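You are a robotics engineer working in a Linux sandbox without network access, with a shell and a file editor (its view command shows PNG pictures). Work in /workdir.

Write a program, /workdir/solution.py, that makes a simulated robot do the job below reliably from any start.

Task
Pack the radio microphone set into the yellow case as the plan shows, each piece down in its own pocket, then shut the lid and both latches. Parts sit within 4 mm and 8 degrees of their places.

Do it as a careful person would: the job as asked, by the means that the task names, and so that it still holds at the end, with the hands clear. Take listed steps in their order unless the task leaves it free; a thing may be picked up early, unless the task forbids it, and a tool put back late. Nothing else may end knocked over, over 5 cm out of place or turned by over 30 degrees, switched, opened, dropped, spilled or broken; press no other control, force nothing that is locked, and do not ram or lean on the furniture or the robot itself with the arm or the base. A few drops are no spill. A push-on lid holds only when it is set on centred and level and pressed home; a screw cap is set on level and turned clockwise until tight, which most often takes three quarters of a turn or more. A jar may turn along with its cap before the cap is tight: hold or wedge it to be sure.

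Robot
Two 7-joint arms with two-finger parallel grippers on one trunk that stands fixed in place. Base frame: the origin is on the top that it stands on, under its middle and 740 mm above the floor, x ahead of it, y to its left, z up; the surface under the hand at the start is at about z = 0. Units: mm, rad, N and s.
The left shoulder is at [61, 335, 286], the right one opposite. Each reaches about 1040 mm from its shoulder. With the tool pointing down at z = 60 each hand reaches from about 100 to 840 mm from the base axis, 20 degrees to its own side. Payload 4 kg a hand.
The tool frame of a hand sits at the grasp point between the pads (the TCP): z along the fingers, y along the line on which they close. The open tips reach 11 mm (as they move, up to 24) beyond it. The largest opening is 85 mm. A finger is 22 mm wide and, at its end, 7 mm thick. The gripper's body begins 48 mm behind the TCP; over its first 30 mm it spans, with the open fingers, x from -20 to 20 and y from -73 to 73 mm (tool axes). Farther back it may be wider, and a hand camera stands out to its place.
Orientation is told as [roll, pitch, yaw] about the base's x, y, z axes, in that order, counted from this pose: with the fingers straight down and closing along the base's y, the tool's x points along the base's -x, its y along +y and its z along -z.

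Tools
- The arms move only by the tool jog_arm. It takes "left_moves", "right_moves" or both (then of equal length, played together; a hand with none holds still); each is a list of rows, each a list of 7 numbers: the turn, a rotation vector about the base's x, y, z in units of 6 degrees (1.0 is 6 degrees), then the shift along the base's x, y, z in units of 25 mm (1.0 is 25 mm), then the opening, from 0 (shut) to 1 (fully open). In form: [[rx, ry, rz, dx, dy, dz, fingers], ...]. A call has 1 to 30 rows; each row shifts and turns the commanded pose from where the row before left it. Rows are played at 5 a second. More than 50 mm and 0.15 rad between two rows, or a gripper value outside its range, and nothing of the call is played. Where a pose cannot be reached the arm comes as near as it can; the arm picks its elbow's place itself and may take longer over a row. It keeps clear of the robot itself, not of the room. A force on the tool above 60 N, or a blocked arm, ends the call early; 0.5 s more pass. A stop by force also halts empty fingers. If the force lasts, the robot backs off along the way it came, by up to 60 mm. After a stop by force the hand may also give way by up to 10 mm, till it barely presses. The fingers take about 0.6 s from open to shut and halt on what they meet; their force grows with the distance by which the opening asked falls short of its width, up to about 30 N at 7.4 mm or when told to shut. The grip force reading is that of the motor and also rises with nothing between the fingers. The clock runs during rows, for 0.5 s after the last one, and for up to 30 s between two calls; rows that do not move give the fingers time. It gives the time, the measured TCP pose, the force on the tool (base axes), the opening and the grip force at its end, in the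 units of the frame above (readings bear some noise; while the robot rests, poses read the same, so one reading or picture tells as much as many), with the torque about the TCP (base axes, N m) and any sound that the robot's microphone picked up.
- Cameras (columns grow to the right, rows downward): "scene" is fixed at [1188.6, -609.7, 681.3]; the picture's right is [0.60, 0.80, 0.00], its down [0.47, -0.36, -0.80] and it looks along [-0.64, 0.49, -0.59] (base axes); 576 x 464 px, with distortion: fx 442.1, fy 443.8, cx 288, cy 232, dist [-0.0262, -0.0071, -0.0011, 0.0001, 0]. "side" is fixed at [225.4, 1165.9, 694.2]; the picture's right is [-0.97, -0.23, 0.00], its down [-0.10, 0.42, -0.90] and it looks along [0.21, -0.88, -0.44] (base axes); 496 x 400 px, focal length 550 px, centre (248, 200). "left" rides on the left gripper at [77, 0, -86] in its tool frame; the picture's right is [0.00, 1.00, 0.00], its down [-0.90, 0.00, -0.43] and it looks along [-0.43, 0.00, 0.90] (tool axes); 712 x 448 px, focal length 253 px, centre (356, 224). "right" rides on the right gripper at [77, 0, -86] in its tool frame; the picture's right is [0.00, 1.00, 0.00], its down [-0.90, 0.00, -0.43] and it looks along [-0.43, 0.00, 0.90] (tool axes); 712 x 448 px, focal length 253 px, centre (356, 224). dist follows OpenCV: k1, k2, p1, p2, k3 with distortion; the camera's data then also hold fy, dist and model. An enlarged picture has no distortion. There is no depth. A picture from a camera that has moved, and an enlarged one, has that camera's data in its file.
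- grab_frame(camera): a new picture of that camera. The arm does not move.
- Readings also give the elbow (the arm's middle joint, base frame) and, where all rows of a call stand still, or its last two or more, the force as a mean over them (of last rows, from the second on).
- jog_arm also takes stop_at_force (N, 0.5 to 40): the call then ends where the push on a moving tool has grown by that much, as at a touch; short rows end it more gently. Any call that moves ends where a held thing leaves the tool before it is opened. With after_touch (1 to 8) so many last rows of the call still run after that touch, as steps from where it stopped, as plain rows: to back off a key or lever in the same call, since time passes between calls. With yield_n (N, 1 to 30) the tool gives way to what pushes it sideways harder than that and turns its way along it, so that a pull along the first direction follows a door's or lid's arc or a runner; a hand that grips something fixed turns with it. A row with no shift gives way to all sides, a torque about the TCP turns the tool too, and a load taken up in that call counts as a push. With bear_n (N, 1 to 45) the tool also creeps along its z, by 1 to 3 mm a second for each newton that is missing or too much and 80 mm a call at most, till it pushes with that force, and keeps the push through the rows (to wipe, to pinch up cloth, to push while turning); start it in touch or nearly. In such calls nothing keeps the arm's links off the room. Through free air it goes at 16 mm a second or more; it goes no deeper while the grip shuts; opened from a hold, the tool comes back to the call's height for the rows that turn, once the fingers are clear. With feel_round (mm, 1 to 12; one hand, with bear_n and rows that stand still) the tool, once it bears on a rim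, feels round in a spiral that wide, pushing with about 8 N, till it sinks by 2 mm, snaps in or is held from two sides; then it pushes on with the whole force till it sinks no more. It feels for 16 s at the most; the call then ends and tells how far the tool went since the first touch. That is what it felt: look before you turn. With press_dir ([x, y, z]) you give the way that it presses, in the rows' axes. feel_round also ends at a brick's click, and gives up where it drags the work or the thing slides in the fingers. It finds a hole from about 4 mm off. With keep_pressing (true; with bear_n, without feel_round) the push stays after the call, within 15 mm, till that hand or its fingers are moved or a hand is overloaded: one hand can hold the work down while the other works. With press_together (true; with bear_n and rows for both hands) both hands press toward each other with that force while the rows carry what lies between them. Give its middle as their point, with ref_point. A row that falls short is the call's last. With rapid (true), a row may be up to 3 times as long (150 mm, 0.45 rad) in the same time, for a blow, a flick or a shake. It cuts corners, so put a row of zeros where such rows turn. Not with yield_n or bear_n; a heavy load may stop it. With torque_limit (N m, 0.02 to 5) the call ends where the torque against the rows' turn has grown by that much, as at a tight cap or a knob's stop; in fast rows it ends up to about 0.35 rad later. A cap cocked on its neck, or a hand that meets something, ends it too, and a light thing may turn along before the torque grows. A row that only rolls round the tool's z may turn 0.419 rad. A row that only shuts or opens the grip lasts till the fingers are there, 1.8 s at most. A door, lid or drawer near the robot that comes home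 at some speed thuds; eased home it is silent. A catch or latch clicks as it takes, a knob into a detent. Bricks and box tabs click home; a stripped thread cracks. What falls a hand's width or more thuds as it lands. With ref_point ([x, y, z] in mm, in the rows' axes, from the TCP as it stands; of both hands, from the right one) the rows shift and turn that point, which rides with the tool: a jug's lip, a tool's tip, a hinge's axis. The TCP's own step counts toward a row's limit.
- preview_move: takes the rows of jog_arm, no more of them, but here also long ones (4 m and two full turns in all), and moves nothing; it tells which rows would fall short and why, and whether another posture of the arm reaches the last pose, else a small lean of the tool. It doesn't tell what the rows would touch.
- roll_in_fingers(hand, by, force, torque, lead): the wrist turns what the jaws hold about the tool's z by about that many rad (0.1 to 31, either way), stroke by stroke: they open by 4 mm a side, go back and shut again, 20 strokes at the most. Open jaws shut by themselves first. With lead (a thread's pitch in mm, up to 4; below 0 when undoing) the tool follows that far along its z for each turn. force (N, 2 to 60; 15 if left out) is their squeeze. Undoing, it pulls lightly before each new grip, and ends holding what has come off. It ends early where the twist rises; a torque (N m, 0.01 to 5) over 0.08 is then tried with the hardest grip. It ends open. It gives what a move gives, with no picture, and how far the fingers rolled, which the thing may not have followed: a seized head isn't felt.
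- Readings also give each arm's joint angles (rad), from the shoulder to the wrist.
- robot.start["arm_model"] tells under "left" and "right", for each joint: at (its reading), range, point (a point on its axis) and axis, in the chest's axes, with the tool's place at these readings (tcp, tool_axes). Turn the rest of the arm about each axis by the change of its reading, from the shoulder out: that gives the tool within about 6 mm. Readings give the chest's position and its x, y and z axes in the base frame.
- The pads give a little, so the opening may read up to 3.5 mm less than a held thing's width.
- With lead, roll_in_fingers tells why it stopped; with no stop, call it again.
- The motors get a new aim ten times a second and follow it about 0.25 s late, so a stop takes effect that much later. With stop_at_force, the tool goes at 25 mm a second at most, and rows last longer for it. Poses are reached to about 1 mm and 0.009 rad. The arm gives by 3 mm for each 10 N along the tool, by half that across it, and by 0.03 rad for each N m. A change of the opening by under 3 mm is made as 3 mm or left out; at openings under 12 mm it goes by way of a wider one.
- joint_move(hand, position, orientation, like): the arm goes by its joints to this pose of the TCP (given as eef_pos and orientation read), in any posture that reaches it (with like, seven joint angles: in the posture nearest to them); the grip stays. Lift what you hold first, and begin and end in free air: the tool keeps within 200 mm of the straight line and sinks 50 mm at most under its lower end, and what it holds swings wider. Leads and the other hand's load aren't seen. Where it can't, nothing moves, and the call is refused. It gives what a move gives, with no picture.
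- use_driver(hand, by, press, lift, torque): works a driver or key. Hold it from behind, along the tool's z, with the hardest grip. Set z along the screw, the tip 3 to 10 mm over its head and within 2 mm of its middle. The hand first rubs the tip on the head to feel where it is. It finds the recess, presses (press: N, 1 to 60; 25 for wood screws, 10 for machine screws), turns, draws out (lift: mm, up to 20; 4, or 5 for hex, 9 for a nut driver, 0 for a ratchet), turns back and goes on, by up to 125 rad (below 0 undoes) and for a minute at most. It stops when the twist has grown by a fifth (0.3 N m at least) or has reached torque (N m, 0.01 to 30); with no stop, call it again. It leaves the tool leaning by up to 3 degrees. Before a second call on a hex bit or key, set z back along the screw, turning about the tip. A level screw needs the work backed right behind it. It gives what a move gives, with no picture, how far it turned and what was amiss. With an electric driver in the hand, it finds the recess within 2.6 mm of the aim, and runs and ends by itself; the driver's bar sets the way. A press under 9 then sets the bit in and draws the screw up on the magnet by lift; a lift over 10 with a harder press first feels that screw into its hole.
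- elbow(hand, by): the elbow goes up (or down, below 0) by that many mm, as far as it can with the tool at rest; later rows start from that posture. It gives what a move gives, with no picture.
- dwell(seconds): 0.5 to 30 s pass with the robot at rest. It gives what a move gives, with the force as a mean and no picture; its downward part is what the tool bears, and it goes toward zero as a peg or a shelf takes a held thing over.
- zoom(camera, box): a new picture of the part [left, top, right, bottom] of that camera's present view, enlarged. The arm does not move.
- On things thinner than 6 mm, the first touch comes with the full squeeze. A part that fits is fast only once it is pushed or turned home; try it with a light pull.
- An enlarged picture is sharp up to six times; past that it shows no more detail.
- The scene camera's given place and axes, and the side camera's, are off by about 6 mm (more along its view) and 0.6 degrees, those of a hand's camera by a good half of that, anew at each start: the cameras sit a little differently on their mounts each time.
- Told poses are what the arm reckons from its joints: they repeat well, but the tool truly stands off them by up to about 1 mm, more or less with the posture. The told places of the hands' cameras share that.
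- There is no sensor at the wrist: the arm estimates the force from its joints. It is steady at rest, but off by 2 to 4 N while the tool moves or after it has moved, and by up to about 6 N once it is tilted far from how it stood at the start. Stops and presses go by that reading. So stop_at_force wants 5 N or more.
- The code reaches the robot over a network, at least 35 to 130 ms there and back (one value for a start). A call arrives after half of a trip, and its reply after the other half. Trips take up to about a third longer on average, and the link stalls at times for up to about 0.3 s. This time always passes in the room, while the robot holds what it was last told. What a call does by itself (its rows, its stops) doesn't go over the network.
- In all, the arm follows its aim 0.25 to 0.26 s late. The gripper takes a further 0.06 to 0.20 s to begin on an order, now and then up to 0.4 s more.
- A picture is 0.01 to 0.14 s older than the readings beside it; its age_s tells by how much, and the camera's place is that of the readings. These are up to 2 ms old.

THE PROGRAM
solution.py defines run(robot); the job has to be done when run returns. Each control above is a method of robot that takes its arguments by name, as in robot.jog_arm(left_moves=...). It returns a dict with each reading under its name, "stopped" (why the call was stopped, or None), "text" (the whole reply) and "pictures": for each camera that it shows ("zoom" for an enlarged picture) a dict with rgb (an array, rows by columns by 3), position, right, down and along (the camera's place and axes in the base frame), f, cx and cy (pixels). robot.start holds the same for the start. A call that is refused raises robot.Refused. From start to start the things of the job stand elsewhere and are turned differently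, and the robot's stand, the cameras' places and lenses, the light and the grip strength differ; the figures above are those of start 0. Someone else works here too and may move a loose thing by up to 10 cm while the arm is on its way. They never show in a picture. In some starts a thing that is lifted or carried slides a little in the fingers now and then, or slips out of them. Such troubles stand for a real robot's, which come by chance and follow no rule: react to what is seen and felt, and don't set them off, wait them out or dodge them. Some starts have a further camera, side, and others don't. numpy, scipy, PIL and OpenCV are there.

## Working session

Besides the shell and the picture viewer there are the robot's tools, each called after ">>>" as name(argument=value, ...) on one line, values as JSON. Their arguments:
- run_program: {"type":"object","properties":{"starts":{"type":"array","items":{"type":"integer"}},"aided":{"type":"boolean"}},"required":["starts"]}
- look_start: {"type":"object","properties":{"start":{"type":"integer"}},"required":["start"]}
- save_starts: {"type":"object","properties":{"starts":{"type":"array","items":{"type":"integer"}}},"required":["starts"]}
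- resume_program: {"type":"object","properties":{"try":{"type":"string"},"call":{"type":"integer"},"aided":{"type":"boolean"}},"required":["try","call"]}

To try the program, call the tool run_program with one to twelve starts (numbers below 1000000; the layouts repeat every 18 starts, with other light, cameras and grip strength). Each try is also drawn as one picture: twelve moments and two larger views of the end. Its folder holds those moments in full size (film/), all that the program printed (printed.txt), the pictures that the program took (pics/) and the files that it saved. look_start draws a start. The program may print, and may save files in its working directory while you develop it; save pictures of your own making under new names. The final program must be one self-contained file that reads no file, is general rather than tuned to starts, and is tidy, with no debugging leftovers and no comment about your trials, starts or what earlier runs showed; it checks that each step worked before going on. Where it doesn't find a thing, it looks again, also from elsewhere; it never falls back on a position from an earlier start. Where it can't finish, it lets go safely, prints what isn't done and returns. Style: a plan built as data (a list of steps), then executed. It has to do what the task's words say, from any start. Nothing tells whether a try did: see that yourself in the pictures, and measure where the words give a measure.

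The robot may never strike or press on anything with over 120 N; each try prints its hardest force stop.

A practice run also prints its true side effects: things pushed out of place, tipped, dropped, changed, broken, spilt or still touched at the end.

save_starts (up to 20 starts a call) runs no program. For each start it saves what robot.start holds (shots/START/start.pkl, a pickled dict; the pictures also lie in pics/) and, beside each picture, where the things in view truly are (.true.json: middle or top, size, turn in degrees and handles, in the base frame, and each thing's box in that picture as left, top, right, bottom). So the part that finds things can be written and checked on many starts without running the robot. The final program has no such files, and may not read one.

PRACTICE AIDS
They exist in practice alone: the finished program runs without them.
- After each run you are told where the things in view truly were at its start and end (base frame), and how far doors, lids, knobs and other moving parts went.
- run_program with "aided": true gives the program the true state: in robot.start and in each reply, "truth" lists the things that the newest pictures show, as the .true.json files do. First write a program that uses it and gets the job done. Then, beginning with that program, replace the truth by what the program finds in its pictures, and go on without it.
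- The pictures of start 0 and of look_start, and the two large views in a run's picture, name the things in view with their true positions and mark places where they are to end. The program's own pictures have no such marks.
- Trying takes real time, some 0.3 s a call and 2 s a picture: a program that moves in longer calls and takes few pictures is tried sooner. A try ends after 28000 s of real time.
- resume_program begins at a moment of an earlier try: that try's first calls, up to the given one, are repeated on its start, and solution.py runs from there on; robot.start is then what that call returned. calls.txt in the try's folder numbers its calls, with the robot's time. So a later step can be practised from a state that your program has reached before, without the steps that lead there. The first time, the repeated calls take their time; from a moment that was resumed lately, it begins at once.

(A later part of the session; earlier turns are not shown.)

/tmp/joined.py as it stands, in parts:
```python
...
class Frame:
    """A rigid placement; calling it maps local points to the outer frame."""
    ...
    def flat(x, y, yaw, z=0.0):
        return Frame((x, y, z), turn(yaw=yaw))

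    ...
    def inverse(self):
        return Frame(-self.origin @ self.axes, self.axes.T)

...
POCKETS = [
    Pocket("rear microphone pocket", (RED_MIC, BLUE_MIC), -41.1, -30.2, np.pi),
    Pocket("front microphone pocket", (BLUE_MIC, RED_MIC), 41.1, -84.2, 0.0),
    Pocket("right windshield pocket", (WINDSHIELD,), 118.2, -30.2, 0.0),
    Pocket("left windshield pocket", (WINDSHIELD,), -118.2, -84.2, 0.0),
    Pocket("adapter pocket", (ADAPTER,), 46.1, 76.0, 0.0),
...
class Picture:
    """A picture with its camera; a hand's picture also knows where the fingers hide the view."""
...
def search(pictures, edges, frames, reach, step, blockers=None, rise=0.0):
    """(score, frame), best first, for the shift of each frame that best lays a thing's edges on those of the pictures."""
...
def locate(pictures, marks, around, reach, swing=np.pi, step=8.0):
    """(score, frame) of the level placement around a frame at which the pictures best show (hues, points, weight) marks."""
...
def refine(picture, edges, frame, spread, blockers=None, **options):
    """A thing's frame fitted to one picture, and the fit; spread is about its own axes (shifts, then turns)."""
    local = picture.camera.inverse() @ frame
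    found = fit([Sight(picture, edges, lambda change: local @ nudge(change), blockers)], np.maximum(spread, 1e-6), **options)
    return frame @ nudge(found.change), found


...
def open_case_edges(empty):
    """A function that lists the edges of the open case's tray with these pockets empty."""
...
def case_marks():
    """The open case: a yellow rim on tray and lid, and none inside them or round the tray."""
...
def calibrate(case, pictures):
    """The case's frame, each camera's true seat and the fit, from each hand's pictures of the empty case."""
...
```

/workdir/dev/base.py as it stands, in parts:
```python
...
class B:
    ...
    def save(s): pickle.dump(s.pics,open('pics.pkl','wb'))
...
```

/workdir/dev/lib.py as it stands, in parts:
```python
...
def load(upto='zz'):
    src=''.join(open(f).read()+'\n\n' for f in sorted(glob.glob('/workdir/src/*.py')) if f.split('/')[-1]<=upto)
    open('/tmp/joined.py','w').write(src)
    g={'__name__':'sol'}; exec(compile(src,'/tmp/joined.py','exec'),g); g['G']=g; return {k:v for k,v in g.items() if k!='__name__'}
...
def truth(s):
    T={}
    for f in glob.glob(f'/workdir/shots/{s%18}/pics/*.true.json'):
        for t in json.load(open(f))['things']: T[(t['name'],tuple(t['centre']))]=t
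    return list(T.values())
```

View /tmp/m.png

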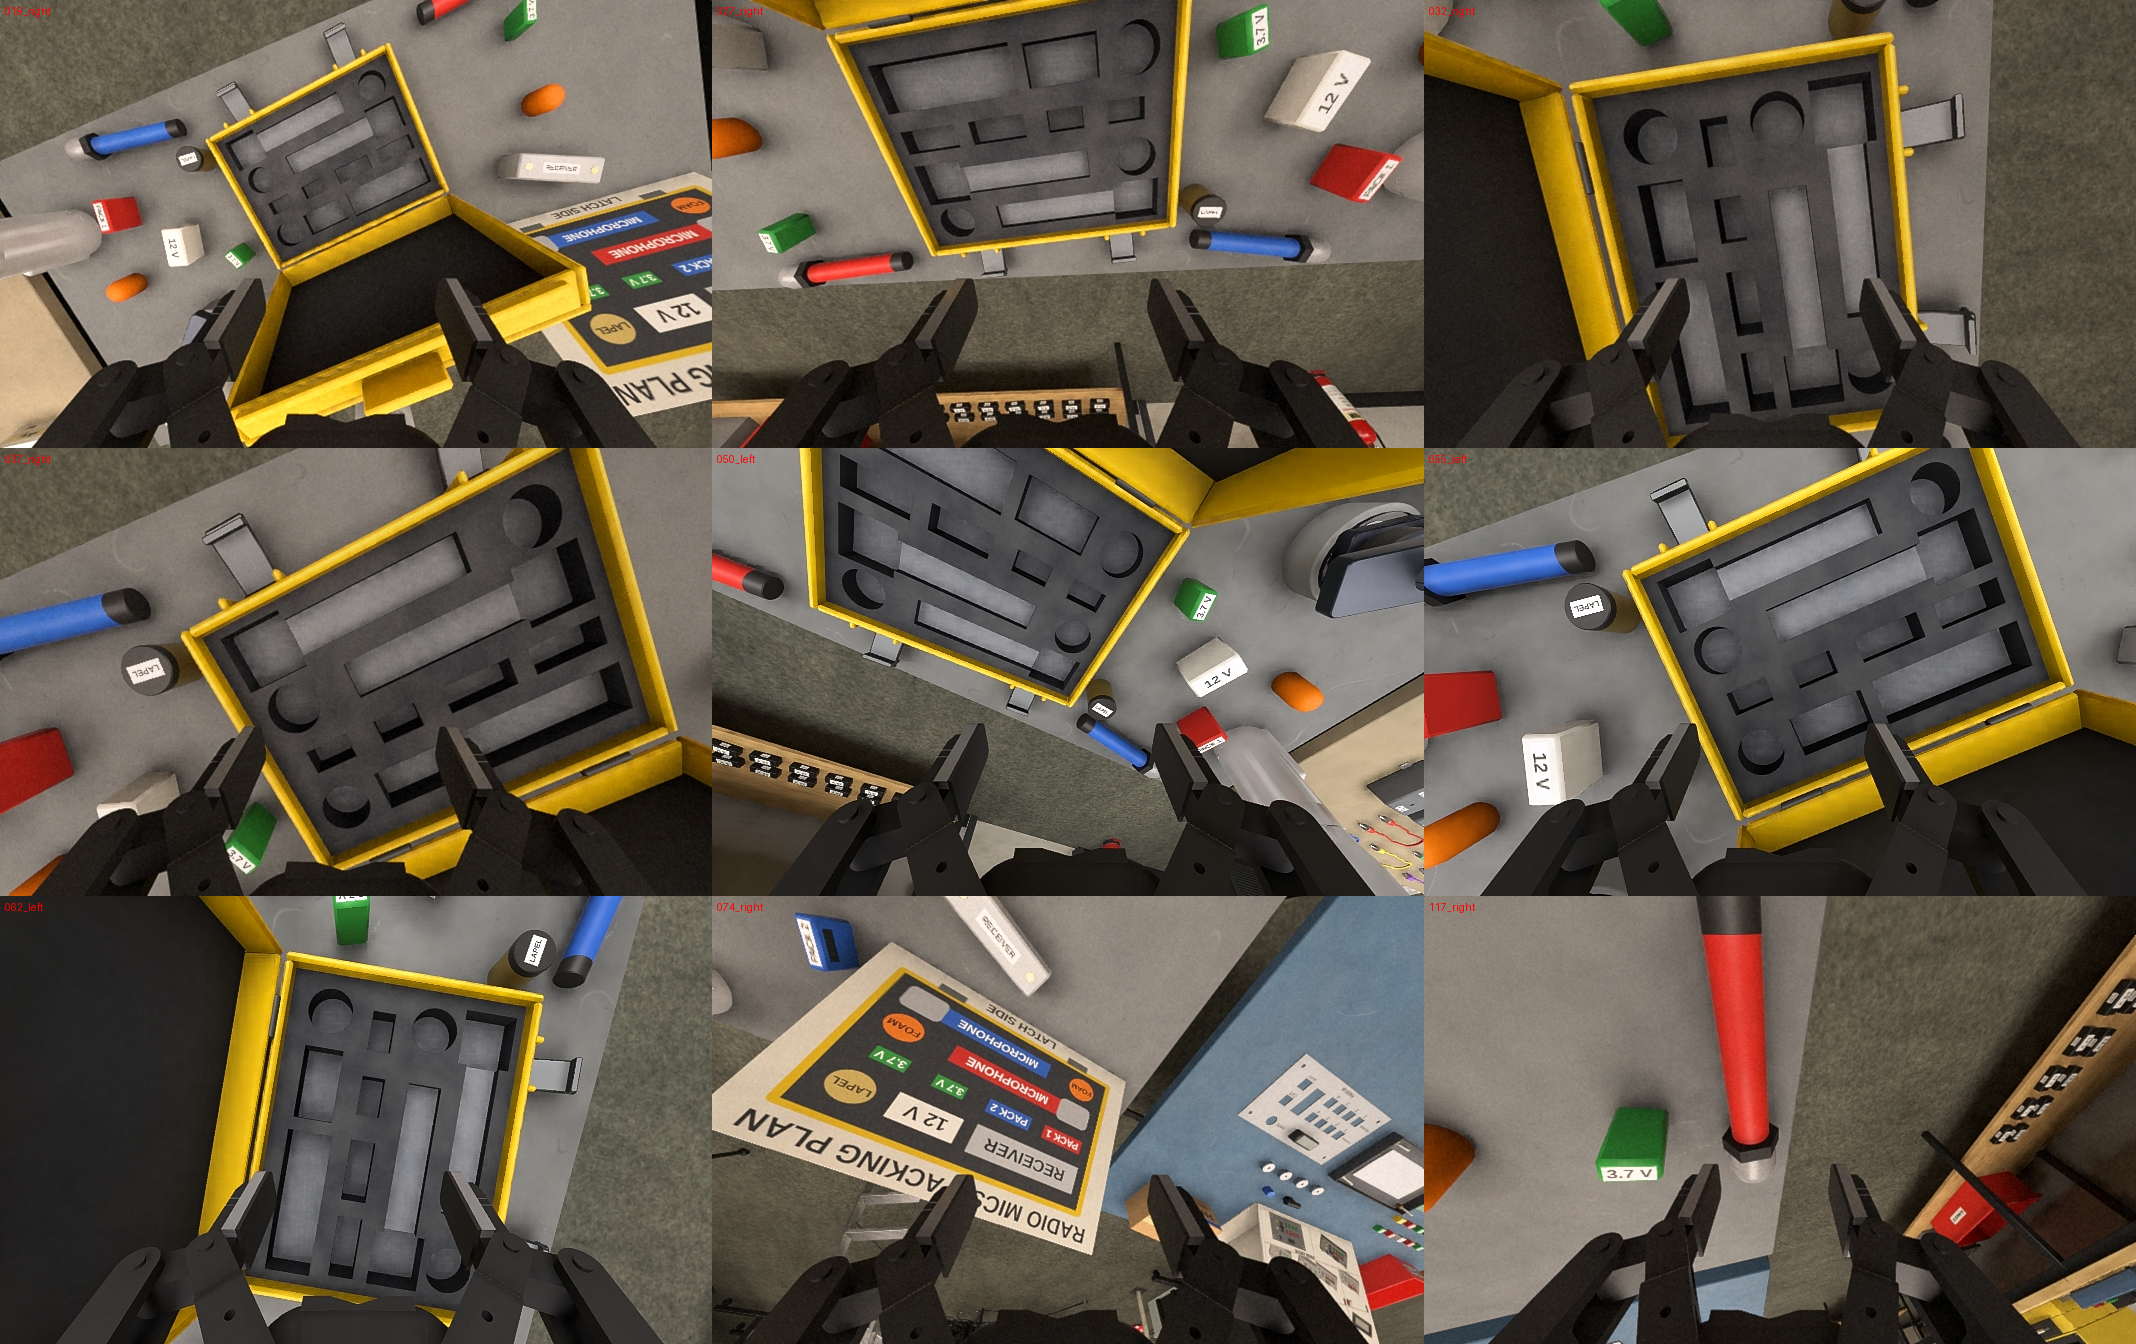

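```bash
cd /workdir && sed -n 1,60p src/h_hand.py; cat > dev/y1.py <<'E'
from vis import *
import json,os
from PIL import Image as PI
ang=np.arctan2(0.43,0.90)
def shot(run,n,mount=None,opening=85):
    d=json.load(open(f'/workdir/runs/{run}/pics/{n}.json')); d['rgb']=np.array(PI.open(f'/workdir/runs/{run}/pics/{n}.png').convert('RGB'))
    for k in('position','right','down','along'): d[k]=np.array(d[k],float)
    told=Frame(d['position'],np.c_[d['right'],d['down'],d['along']])
    c,s=np.cos(ang),np.sin(ang)
    cam=Frame((77,0,-86),np.c_[(0,1,0),(-c,0,-s),(-s,0,c)])
    return Picture(d,mount,told@cam.inverse(),opening)
if __name__=='__main__':
    run='040_start188'
    P=[[shot(run,n) for n in('027_right','032_right','037_right')],[shot(run,n) for n in('050_left','055_left','062_left')]]
    true=Frame.flat(388,-81,np.radians(140))
    p=shot(run,'019_right')
    f=locate([p],case_marks(),true,250,np.pi)[1]; print('locate',f.origin,np.degrees(f.yaw))
    frames=[f@Frame.flat(0,0,y) for y in np.radians(np.arange(-4,4.1,1))]
    f=search([p],open_case_edges(POCKETS),frames,15,3,None)[0][1]; print('search',f.origin,np.degrees(f.yaw))
    f,fd=refine(p,open_case_edges(POCKETS),f,(3,3,.7,.003,.003,6/300),None,reaches=np.geomspace(6,1,4)); print('refine',f.origin,np.degrees(f.yaw),fd.support)
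    for start in (Frame.flat(*f.origin[:2],f.yaw),true):
        fr,m,fd=calibrate(start,P); print(fr.origin.round(1),np.degrees(fr.yaw).round(2),fd.support,fd.change[3:15].round(4))
E
cd dev && python y1.py
```

```text
# ---------------------------------------------------------------- the hands

ROW_SHIFT, ROW_TURN, MOST_ROWS = 46.0, 0.14, 30
TOUCH = 8.0     # the growth of force that counts as a touch


class Setback(Exception):
    """Something did not go as it should; the step can be tried anew."""


def attempt(name, action, *arguments):
    """Whether an action went through; tells of the setback if not."""
    try:
        action(*arguments)
    except Setback as setback:
        print(f"{name}: {setback}")
        return False
    return True


def eased(a, b, stride):
    """Poses from a to b, one for each row, that start and end slowly."""
    turned = Rotation.from_euler("xyz", [a[3:], (a[3:] + b[3:]) / 2])
    swing = max(np.linalg.norm(b[3:] - a[3:]), 2 * (turned[1] * turned[0].inv()).magnitude())
    count = int(np.ceil(max(1.5 * np.linalg.norm(b[:3] - a[:3]) / stride, 1.7 * swing / ROW_TURN, 1)))
    share = np.arange(1, count + 1) / count
    return a + np.outer(share ** 2 * (3 - 2 * share), b - a)


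class Hand:
    """One arm with its gripper and camera; aim is the commanded pose, pose the measured one."""

    def __init__(self, robot, side):
        self.robot, self.side = robot, side
        self.arm = Arm(side, robot.start)
        self.aim = np.zeros(6)
        self.read(robot.start)
        self.aim, self.grip, self.mount = self.pose, FULL_OPENING, Frame()
        self.load = self.grasp = self.held = None   # the piece in the fingers, how it was taken, and its frame in the tool's
        self.first_picture = self.picture(robot.start["pictures"][side])
        self.lens = self.tool.inverse() @ self.first_picture.told
        self.field = cv2.erode(self.first_picture.open_view(), np.ones((31, 31), np.uint8))
        self.park = np.r_[self.arm.shoulder + (200, 270 * np.sign(self.arm.shoulder[1]), 100), 0, 0, 0]
        self.park[5] = wrap(self.arm.bearing(self.park) + np.pi)
        self.parked = self.arm.solids(self.arm.posture(self.park), FULL_OPENING)

    @property
    def idle(self):
        return np.linalg.norm(self.aim[:3] - self.park[:3]) < 15

    def read(self, reply):
        side = self.side
        self.tool = Frame.of_tool(np.r_[reply[f"{side}_eef_pos"], reply[f"{side}_orientation"]])
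        self.pose = self.tool.tool_pose(self.aim[5])
        self.joints = np.array(reply[f"{side}_joint angles"])
        self.opening, self.squeeze = reply[f"{side}_opening"], reply[f"{side}_gripper_force"]
        self.force = np.array(reply[f"{side}_contact_force"])
        leant = next((line for line in reply["text"].splitlines() if side in line and "leant on" in line), None)
        self.stopped, self.heard = reply.get("stopped") or leant, str(reply.get("heard"))

locate [380. -81.   0.] 140.48170546620867
search [377. -84.   0.] 140.48170546620867
refine [ 3.78062811e+02 -8.38442524e+01 -1.50101358e-01] 139.94836511369067 0.7351524879614767
[382.1 -80.8   0. ] 139.97 0.5184240362811792 [ 1.9450e-01 -1.3887e+00 -1.7390e+00  5.6000e-03 -1.4000e-03 -2.0000e-03
 -4.0307e+00 -4.6270e-01 -7.2996e+00  2.3000e-03 -6.0000e-03  2.6000e-03]
[387.9 -81.5   0. ] 139.91 0.8460435779816514 [ 2.6951e+00 -5.8243e+00 -2.6397e+00  7.2000e-03 -4.0000e-04 -1.2000e-03
  3.9500e-02 -4.9376e+00 -7.8422e+00  4.5000e-03 -7.9000e-03  3.5000e-03]
```

```bash
cd /workdir && ls runs | awk -F_ '{print $1}' | sort -u | tr '\n' ' '; nproc; cat > dev/y2.py <<'E'
from y1 import *
import glob,re
def calib_names(run):
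    fs=sorted((os.path.basename(f)[:-4] for f in glob.glob(f'/workdir/runs/{run}/pics/*.png')),key=lambda n:int(n.split('_')[0]))[4:30]
    sides=[n.split('_')[1] for n in fs]
    for i in range(len(fs)-6):
        a,b=sides[i:i+3],sides[i+3:i+6]
        if len(set(a))==1 and len(set(b))==1 and {a[0],b[0]}=={'left','right'}:
            first=[n for n in fs[:i] if n.split('_')[1] in('left','right')]
            return (first[0] if first else None),fs[i:i+3],fs[i+3:i+6]
def true_case(run):
    s=int(run.split('start')[1]); t=[t for t in truth(s) if t['name']=='yellow case'][0]
    return Frame.flat(*t['centre'][:2],np.radians(t['yaw']))
def first_guess(run,n,true):
    p=shot(run,n); f=locate([p],case_marks(),true,250,np.pi)[1]
    frames=[f@Frame.flat(0,0,y) for y in np.radians(np.arange(-4,4.1,1))]
    f=search([p],open_case_edges(POCKETS),frames,15,3,None)[0][1]
    f,fd=refine(p,open_case_edges(POCKETS),f,(3,3,.7,.003,.003,6/300),None,reaches=np.geomspace(6,1,4))
    return Frame.flat(*f.origin[:2],f.yaw)
def one(run):
    try:
        names=calib_names(run)
        if not names or not names[0]: return f'{run} no names'
        true=true_case(run); P=[[shot(run,n) for n in ns] for ns in names[1:]]
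        g=first_guess(run,names[0],true)
        out=f'{run} guess {(g.origin-true.origin)[:2].round(1)}'
        for st in (g,true):
            fr,m,fd=calibrate(st,P); out+=f' | err {(fr.origin-true.origin)[:2].round(1)} sup {fd.support:.2f} t {[round(float(np.linalg.norm(x.origin)),1) for x in m]}'
        return out
    except Exception as e: return f'{run} {e!r}'
RUNS=sorted(os.path.basename(r) for r in glob.glob('/workdir/runs/0[34]*_start*') if int(os.path.basename(r)[:3])>=35)
if __name__=='__main__':
    from multiprocessing import Pool
    with Pool(os.cpu_count()) as p:
        for r in p.imap(one,RUNS): print(r,flush=True)
E
cd dev && OMP_NUM_THREADS=1 timeout 550 python y2.py
```

```text
002 003 004 005 006 007 008 009 010 011 012 013 014 015 016 017 018 019 020 021 022 023 024 025 026 027 028 029 030 031 032 033 034 035 036 037 038 039 040 2
035_start140 no names
036_start144 guess [ 6.5 -0.4] | err [-0.5 -1.4] sup 0.84 t [10.5, 4.8] | err [-0.5 -1.4] sup 0.84 t [10.6, 4.8]
036_start146 guess [-2.7  2.1] | err [-0.7  0. ] sup 0.82 t [2.4, 5.3] | err [-0.7  0. ] sup 0.82 t [2.4, 5.3]
036_start147 guess [ 1.2 -4.3] | err [-0.6 -0.3] sup 0.84 t [12.1, 6.8] | err [-0.6 -0.3] sup 0.84 t [12.1, 6.8]
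036_start148 guess [ 1.8 -1.5] | err [ 0.5 -0. ] sup 0.84 t [4.7, 0.8] | err [ 0.5 -0. ] sup 0.84 t [4.7, 0.8]
036_start149 guess [ 1.9 -4.1] | err [-0.4 -0.4] sup 0.83 t [3.8, 2.9] | err [-0.4 -0.4] sup 0.83 t [3.8, 2.9]
036_start150 guess [-0.3 -2.6] | err [ 0.9 -0.4] sup 0.84 t [2.8, 10.7] | err [ 0.9 -0.4] sup 0.84 t [2.8, 10.7]
036_start151 guess [4.5 1.4] | err [ 0.3 -0.1] sup 0.84 t [1.4, 3.4] | err [ 0.3 -0.1] sup 0.84 t [1.4, 3.4]
036_start152 guess [-1.1 -2.1] | err [ 0.2 -0.3] sup 0.85 t [1.9, 7.2] | err [ 0.2 -0.3] sup 0.85 t [1.9, 7.2]
036_start154 guess [-0.6 -1.4] | err [-0.2 -0.1] sup 0.83 t [5.0, 3.3] | err [-0.2 -0.1] sup 0.83 t [5.0, 3.3]
036_start157 guess [ 3.3 -0.8] | err [-0.1 -0.4] sup 0.82 t [2.9, 2.5] | err [-0.1 -0.4] sup 0.82 t [2.9, 2.5]
036_start158 guess [ 0.9 -4.5] | err [ 0.6 -1. ] sup 0.82 t [6.7, 3.1] | err [ 0.6 -1. ] sup 0.82 t [6.7, 3.1]
036_start159 guess [-3.2  1.7] | err [-0.   0.3] sup 0.85 t [4.1, 4.1] | err [0.  0.3] sup 0.85 t [4.1, 4.1]
037_start152 no names
038_start149 guess [ 2.  -3.8] | err [-0.5 -0.3] sup 0.82 t [3.7, 3.0] | err [-0.5 -0.3] sup 0.82 t [3.7, 3.0]
038_start150 guess [-0.4 -2.6] | err [ 0.9 -0.4] sup 0.84 t [2.9, 10.6] | err [ 0.9 -0.4] sup 0.84 t [2.9, 10.6]
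038_start152 guess [-0.9 -2. ] | err [ 0.2 -0.2] sup 0.85 t [2.0, 7.1] | err [ 0.2 -0.2] sup 0.85 t [2.0, 7.1]
038_start154 guess [-0.7 -1.4] | err [-1.3 -1.1] sup 0.83 t [6.1, 3.8] | err [-1.3 -1.1] sup 0.83 t [6.1, 3.8]
038_start160 guess [-6.1 -1.2] | err [-1.2  0.8] sup 0.83 t [1.3, 2.4] | err [-1.2  0.8] sup 0.83 t [1.4, 2.4]
038_start161 guess [-5.   0.8] | err [ 0.4 -1.1] sup 0.83 t [6.5, 4.0] | err [ 0.4 -1.1] sup 0.83 t [6.5, 4.0]
038_start162 guess [-4.  -4.4] | err [-0.  -0.3] sup 0.84 t [7.9, 3.0] | err [-0.  -0.3] sup 0.84 t [7.9, 3.0]
038_start163 guess [-2.3 -0.1] | err [ 0.4 -1.4] sup 0.85 t [4.7, 6.3] | err [ 0.4 -1.4] sup 0.85 t [4.7, 6.3]
038_start164 guess [1.2 0.3] | err [-1.6  0.2] sup 0.83 t [3.7, 5.7] | err [-1.6  0.2] sup 0.83 t [3.7, 5.7]
038_start165 guess [ 1.6 -5.2] | err [-0.5 -1.2] sup 0.82 t [3.4, 3.1] | err [-0.5 -1.2] sup 0.82 t [3.4, 3.1]
038_start166 guess [ 2.5 -3.2] | err [-0.   0.1] sup 0.85 t [6.9, 7.1] | err [-0.   0.1] sup 0.85 t [6.9, 7.1]
038_start167 guess [ 3.9 -6.4] | err [ 0.3 -0.6] sup 0.83 t [4.1, 6.0] | err [ 0.3 -0.6] sup 0.83 t [4.1, 6.0]
039_start168 guess [ 0.3 -0.7] | err [1.  0.3] sup 0.83 t [3.1, 3.1] | err [1.  0.3] sup 0.83 t [3.1, 3.1]
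039_start169 guess [-3.8  0.4] | err [-0.1  1.2] sup 0.82 t [3.7, 2.6] | err [-0.1  1.2] sup 0.82 t [3.8, 2.6]
039_start170 guess [-3.1 -1.6] | err [-0.3 -0.4] sup 0.82 t [8.0, 4.8] | err [-0.3 -0.4] sup 0.82 t [8.0, 4.8]
039_start171 guess [3.6 1.2] | err [0.3 0.4] sup 0.83 t [3.8, 9.5] | err [0.3 0.4] sup 0.83 t [3.8, 9.5]
039_start172 guess [ 1.7 -1.4] | err [0.4 0.3] sup 0.84 t [5.5, 1.0] | err [0.4 0.3] sup 0.84 t [5.5, 1.0]
039_start173 guess [-0.9 -0.8] | err [ 1.4 -1. ] sup 0.82 t [2.6, 5.8] | err [ 1.4 -1. ] sup 0.83 t [2.6, 5.8]
039_start174 guess [-0.  3.] | err [0.5 0.7] sup 0.83 t [5.6, 6.7] | err [0.5 0.7] sup 0.83 t [5.6, 6.7]
039_start175 guess [ 7.8 -3.6] | err [ 0.4 -0.1] sup 0.82 t [5.6, 8.5] | err [ 0.4 -0.1] sup 0.82 t [5.6, 8.5]
039_start176 guess [ 2.3 -1. ] | err [0.6 0.4] sup 0.84 t [1.8, 7.5] | err [0.6 0.4] sup 0.84 t [1.8, 7.5]
039_start177 guess [2.8 5.1] | err [-0.5  0.1] sup 0.83 t [4.2, 1.0] | err [-0.5  0.1] sup 0.83 t [4.2, 1.0]
039_start178 guess [0.8 2.4] | err [0.1 0.8] sup 0.84 t [2.7, 4.5] | err [0.1 0.8] sup 0.84 t [2.7, 4.5]
039_start179 guess [-1.2  1.8] | err [-0.2  0.3] sup 0.78 t [8.6, 6.4] | err [-0.2  0.3] sup 0.79 t [8.6, 6.4]
040_start180 guess [-1.5 -1.4] | err [-0.2 -0.9] sup 0.85 t [2.4, 3.2] | err [-0.2 -0.9] sup 0.85 t [2.4, 3.2]
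040_start181 guess [0.9 1.7] | err [-1.3 -0.7] sup 0.82 t [9.6, 4.4] | err [-1.3 -0.7] sup 0.82 t [9.6, 4.4]
040_start182 guess [-0.5 -1.6] | err [-0.7 -0.8] sup 0.83 t [5.5, 2.2] | err [-0.7 -0.8] sup 0.83 t [5.5, 2.2]
040_start183 guess [-0.1 -0.7] | err [-0.  -0.6] sup 0.83 t [2.8, 6.1] | err [-0.  -0.6] sup 0.83 t [2.8, 6.1]
040_start184 guess [3.2 0.7] | err [1.  1.1] sup 0.84 t [2.7, 3.5] | err [1.  1.1] sup 0.84 t [2.7, 3.5]
040_start185 guess [-0.7 -0.5] | err [-0.3 -0.6] sup 0.81 t [4.4, 2.6] | err [-0.3 -0.6] sup 0.82 t [4.4, 2.6]
040_start186 guess [0.4 2.4] | err [-0.7  1.3] sup 0.83 t [2.8, 4.7] | err [-0.7  1.3] sup 0.83 t [2.8, 4.7]
040_start187 guess [ 1.2 -0.8] | err [0.4 0.9] sup 0.81 t [3.3, 3.1] | err [0.4 0.9] sup 0.81 t [3.3, 3.1]
040_start188 guess [-9.9 -2.8] | err [-4.8  0. ] sup 0.53 t [3.0, 8.2] | err [-0.1 -0.5] sup 0.85 t [6.9, 9.3]
040_start189 guess [-0.3  3.2] | err [0.3 0.8] sup 0.82 t [3.3, 4.8] | err [0.3 0.8] sup 0.82 t [3.3, 4.8]
040_start190 guess [-3.6  3.4] | err [-0.1  0.4] sup 0.83 t [4.4, 2.0] | err [-0.1  0.3] sup 0.83 t [4.4, 2.0]
040_start191 guess [2.2 5.4] | err [ 0.4 -0.5] sup 0.83 t [5.6, 4.9] | err [ 0.4 -0.5] sup 0.83 t [5.6, 4.9]
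```

```bash
cd /workdir && ls runs/040_start187/pics | grep png | sort -n | tr '\n' ' '; echo; grep -v "jog_arm$\|dwell$\|preview_move$\|grab_frame$\|zoom$" runs/040_start181/calls.txt | head; head -3 runs/040_start181/calls.txt
```

```text
000_left.png 000_right.png 000_scene.png 000_side.png 013_scene.png 014_side.png 019_right.png 020_scene.png 021_side.png 026_right.png 032_right.png 037_right.png 048_left.png 054_left.png 059_left.png 069_right.png 074_right.png 075_zoom.png 076_zoom.png 078_zoom.png 079_zoom.png 080_zoom.png 081_zoom.png 082_zoom.png 083_zoom.png 084_zoom.png 090_right.png 091_zoom.png 092_zoom.png 093_zoom.png 099_right.png 100_zoom.png 106_right.png 107_zoom.png 114_right.png 127_right.png 134_right.png 143_right.png 154_left.png 167_left.png 174_left.png 184_left.png 188_left.png 201_left.png 208_left.png 217_left.png 226_right.png 239_right.png 245_right.png 255_right.png 266_right.png 278_right.png 285_right.png 294_right.png 300_right.png 312_right.png 319_right.png 328_right.png 332_right.png 345_right.png 351_right.png 361_right.png 366_right.png 379_right.png 385_right.png 394_right.png 398_right.png 411_right.png 417_right.png 426_right.png 527_left.png 550_right.png 551_zoom.png 642_left.png 666_right.png 667_zoom.png 800_left.png 825_right.png 826_zoom.png 920_left.png 944_left.png 945_zoom.png 972_left.png 1006_right.png 1007_zoom.png 1067_left.png 1091_right.png 1092_zoom.png 1173_left.png 1186_left.png 1214_right.png 1215_zoom.png 1219_right.png 1231_right.png 1237_right.png 1246_right.png 1343_left.png 1356_left.png 1367_left.png 1368_zoom.png 1372_left.png 1385_left.png 1392_left.png 1396_left.png 1402_left.png 1407_left.png 1432_left.png 1441_right.png 1447_zoom.png 1465_zoom.png 1506_zoom.png 1514_left.png 1520_zoom.png 1538_zoom.png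 1576_zoom.png 1580_right.png 1584_zoom.png 1588_right.png 1592_zoom.png 
3 10.8 s joint_move
8 23.6 s joint_move
36 72.1 s joint_move
53 108.8 s joint_move
132 243.7 s joint_move
337 544.5 s joint_move
374 608.9 s joint_move
509 821.5 s joint_move
599 968.2 s joint_move
1 1.2 s jog_arm
2 2.8 s jog_arm
3 10.8 s joint_move
```

View /workdir/runs/040_start187/film.png

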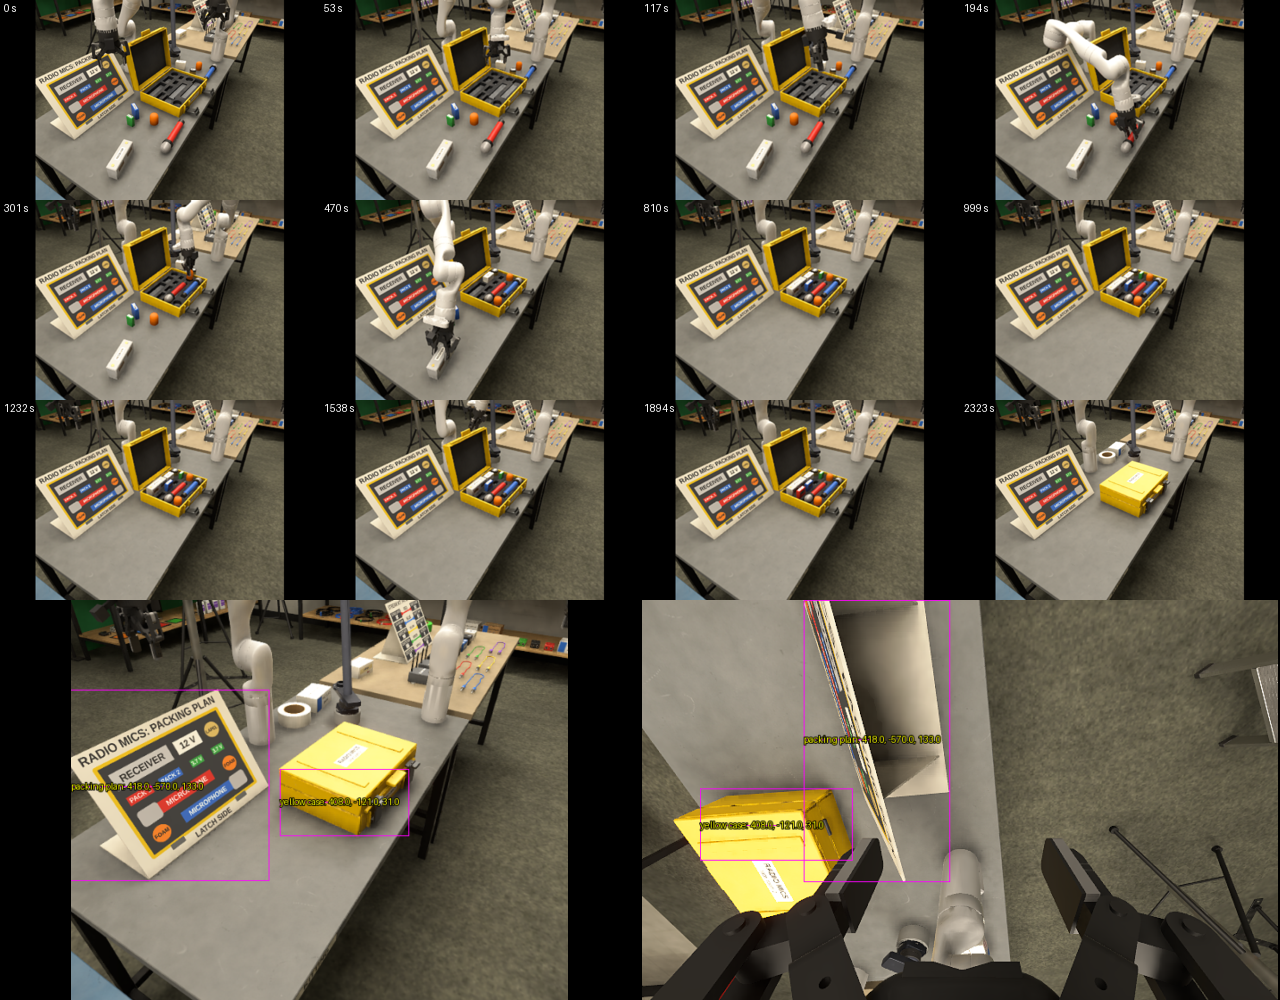

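```bash
cd /workdir && python - <<'E'
from PIL import Image, ImageDraw
ns='527_left 550_right 551_zoom 642_left 666_right 800_left 920_left 944_left 972_left 1006_right 1067_left 1091_right 1173_left 1186_left 1214_right 1343_left'.split()
W,H=534,336;c=4
im=Image.new('RGB',(W*c,H*4))
for k,n in enumerate(ns):
    p=Image.open(f'runs/040_start187/pics/{n}.png').convert('RGB'); p.thumbnail((W,H)); ImageDraw.Draw(p).text((5,5),n,fill=(255,0,0)); im.paste(p,(k%c*W,k//c*H))
im.save('/tmp/m.png')
E
sed -n 395,530p runs/040_start187/calls.txt | awk '{printf "%s:%s ",$1,substr($4,1,4)}'; echo; cat src/l_job.py
```

```text
395:prev 396:prev 397:prev 398:prev 399:prev 400:prev 401:prev 402:prev 403:prev 404:prev 405:prev 406:prev 407:prev 408:prev 409:prev 410:prev 411:prev 412:prev 413:prev 414:prev 415:prev 416:prev 417:prev 418:prev 419:prev 420:prev 421:prev 422:prev 423:prev 424:prev 425:prev 426:prev 427:prev 428:prev 429:prev 430:prev 431:prev 432:prev 433:prev 434:prev 435:prev 436:prev 437:prev 438:prev 439:prev 440:prev 441:prev 442:prev 443:prev 444:prev 445:prev 446:prev 447:prev 448:prev 449:prev 450:prev 451:prev 452:prev 453:prev 454:prev 455:prev 456:prev 457:prev 458:prev 459:prev 460:prev 461:prev 462:prev 463:prev 464:prev 465:prev 466:prev 467:prev 468:prev 469:prev 470:prev 471:prev 472:prev 473:prev 474:prev 475:prev 476:prev 477:prev 478:prev 479:prev 480:jog_ 481:jog_ 482:dwel 483:grab 484:jog_ 485:dwel 486:jog_ 487:dwel 488:jog_ 489:dwel 490:jog_ 491:dwel 492:jog_ 493:dwel 494:prev 495:jog_ 496:dwel 497:prev 498:jog_ 499:jog_ 500:dwel 501:join 502:prev 503:jog_ 504:dwel 505:grab 506:zoom 507:prev 508:jog_ 509:dwel 510:join 511:prev 512:prev 513:prev 514:prev 515:prev 516:prev 517:prev 518:prev 519:prev 520:prev 521:prev 522:prev 523:prev 524:prev 525:prev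 526:prev 527:prev 528:prev 529:prev 530:prev 
# ---------------------------------------------------------------- the job

class Job(Closer):
    """Decides how each pocket gets its piece."""

    def pack_directly(self, pieces, pocket, either_way=False):
        """Moves one of the pieces straight into the pocket; False if no hand can."""
        chosen = self.choose(pieces, seats(self.scene.case.frame, pocket, either_way))
        if chosen:
            self.take(*chosen)
            self.insert(chosen[0].hand, chosen[0].target, pocket)
        return bool(chosen)

    def restage(self, piece, awkward=False, lid=LID_OPEN, either_way=False):
        """Moves a piece to a free spot from which it can go on, with the lid at an angle meanwhile; False if no hand can."""
        case, solids = self.scene.case, self.scene.solids(piece)
        homes = [target for pocket in self.empty_pockets() if self.wanted[pocket] is piece.kind
                 for target in seats(case.frame, pocket, either_way)]

        def leads_on(target):
            moved = Piece(piece.kind, target.frame)
            onward = [place for place in self.places(moved) if Piece(piece.kind, place.frame).turns < moved.turns] if moved.turns else homes
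            return any(transfers(hand, solids + self.other(hand).parked, moved, onward) for hand in self.hands)

        def best():
            places = self.places(piece)
            return self.choose([piece], places, awkward, leads_on) or piece.turns > 2 and self.choose([piece], places)

        if lid != LID_OPEN:
            self.withdraw()
            case.lid = lid
            helps = best()
            case.lid = LID_OPEN
            if not helps:
                return False
            self.swing_lid(lid)
            self.withdraw()
        chosen = best()
        if chosen:
            self.take(*chosen)
            self.set_down(chosen[0].hand, chosen[0].target)
        elif lid != LID_OPEN:
            self.swing_lid(LID_OPEN)
        return bool(chosen)

    def make_room(self, piece):
        """Moves away a piece that keeps the fingers from a fallen one; False if there is none that a hand can take."""
        gaps = {other: piece.gap(other) for other in self.scene.pieces if other is not piece}
        for other in sorted((other for other in gaps if gaps[other] < 35), key=lambda other: gaps[other] + 40 * (other.kind.form == "mic")):
            pocket, other.pocket = other.pocket, None
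            if self.restage(other):
                return True
            other.pocket = pocket
        return False

    def get_ready(self):
        """Sees to it that the hands are free, the arms in a good posture, the lid wide open and all pieces known."""
        self.free_hands()
        for hand in self.hands:
            if abs(hand.joints[2]) > 0.9:
                self.park(hand)
        if self.scene.case.lid != LID_OPEN:
            self.swing_lid(LID_OPEN)
        self.survey()

    def pack(self, pocket, patient):
        """Fills a pocket; unless patient, it leaves it for later where the piece cannot go straight in."""
        case = self.scene.case
        for _ in range(10):
            self.get_ready()
            if pocket not in self.empty_pockets():
                return
            strays = [piece for piece in self.loose() if case.holds(piece.frame(piece.skin()[:, :3])).any()]
            if strays:
                if any(map(self.restage, strays)) or any(map(self.make_room, strays)):
                    continue
                raise Setback(f"no hand has room to take the fallen {strays[0].kind.name} out of the case")
            pieces = [piece for piece in self.loose() if piece.kind is self.wanted[pocket]]
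            worst = max(pieces, key=lambda piece: piece.turns)
            if worst.turns and (self.restage(worst) or patient and self.make_room(worst)):
                continue
            upright = [piece for piece in pieces if not piece.turns]
            if self.pack_directly(upright, pocket) or not patient:
                return
            if not (not worst.turns and self.restage(worst)
                    or self.pack_directly(upright, pocket, either_way=True)
                    or any(self.restage(worst, awkward, lid, either_way=True) for awkward in (False, True) for lid in LID_RESTS)):
                break
        raise Setback(f"no hand has room to move the {self.wanted[pocket].name}")

    def check_pockets(self):
        """Sees each piece in its pocket once more, and packs anew any that is out of place."""
        for pocket in self.empty_pockets():
            self.pack(pocket, True)
        if self.empty_pockets():
            raise Setback("a pocket is empty")
        unseen = self.packed()
        for _ in range(3):
            points = np.array([self.scene.case.frame(piece.seat((0, 0, piece.kind.size[2] / 2 + 3))) for piece in unseen])
            hand, _ = self.visit(points, np.ones(len(points)), (200, 300), 300)
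            picture = hand.look(points.mean(0), 170)
            if self.follow_case(hand, picture):
                unseen = [piece for piece in unseen if not self.sits(hand, picture, piece)]
            if not unseen:
                return
        for piece in unseen:
            self.lose(piece)
        raise Setback("out of place: " + ", ".join(piece.kind.name for piece in unseen))

    def undone(self):
        """What is not done of the job."""
        case = self.scene.case or Case(AHEAD)
        faults = [f"the {pocket.name} is not filled" for pocket in self.empty_pockets()]
        if case.lid > 0:
            faults.append("the lid is not shut")
        return faults + [f"the {name} latch is not shut" for name, x in LATCHES.items() if x not in case.clicked]

    def give_up(self):
        """Lets go safely of whatever the hands hold, and takes them clear."""
        attempt("free the hands", self.free_hands)
        attempt("take the hands clear", self.withdraw)
```

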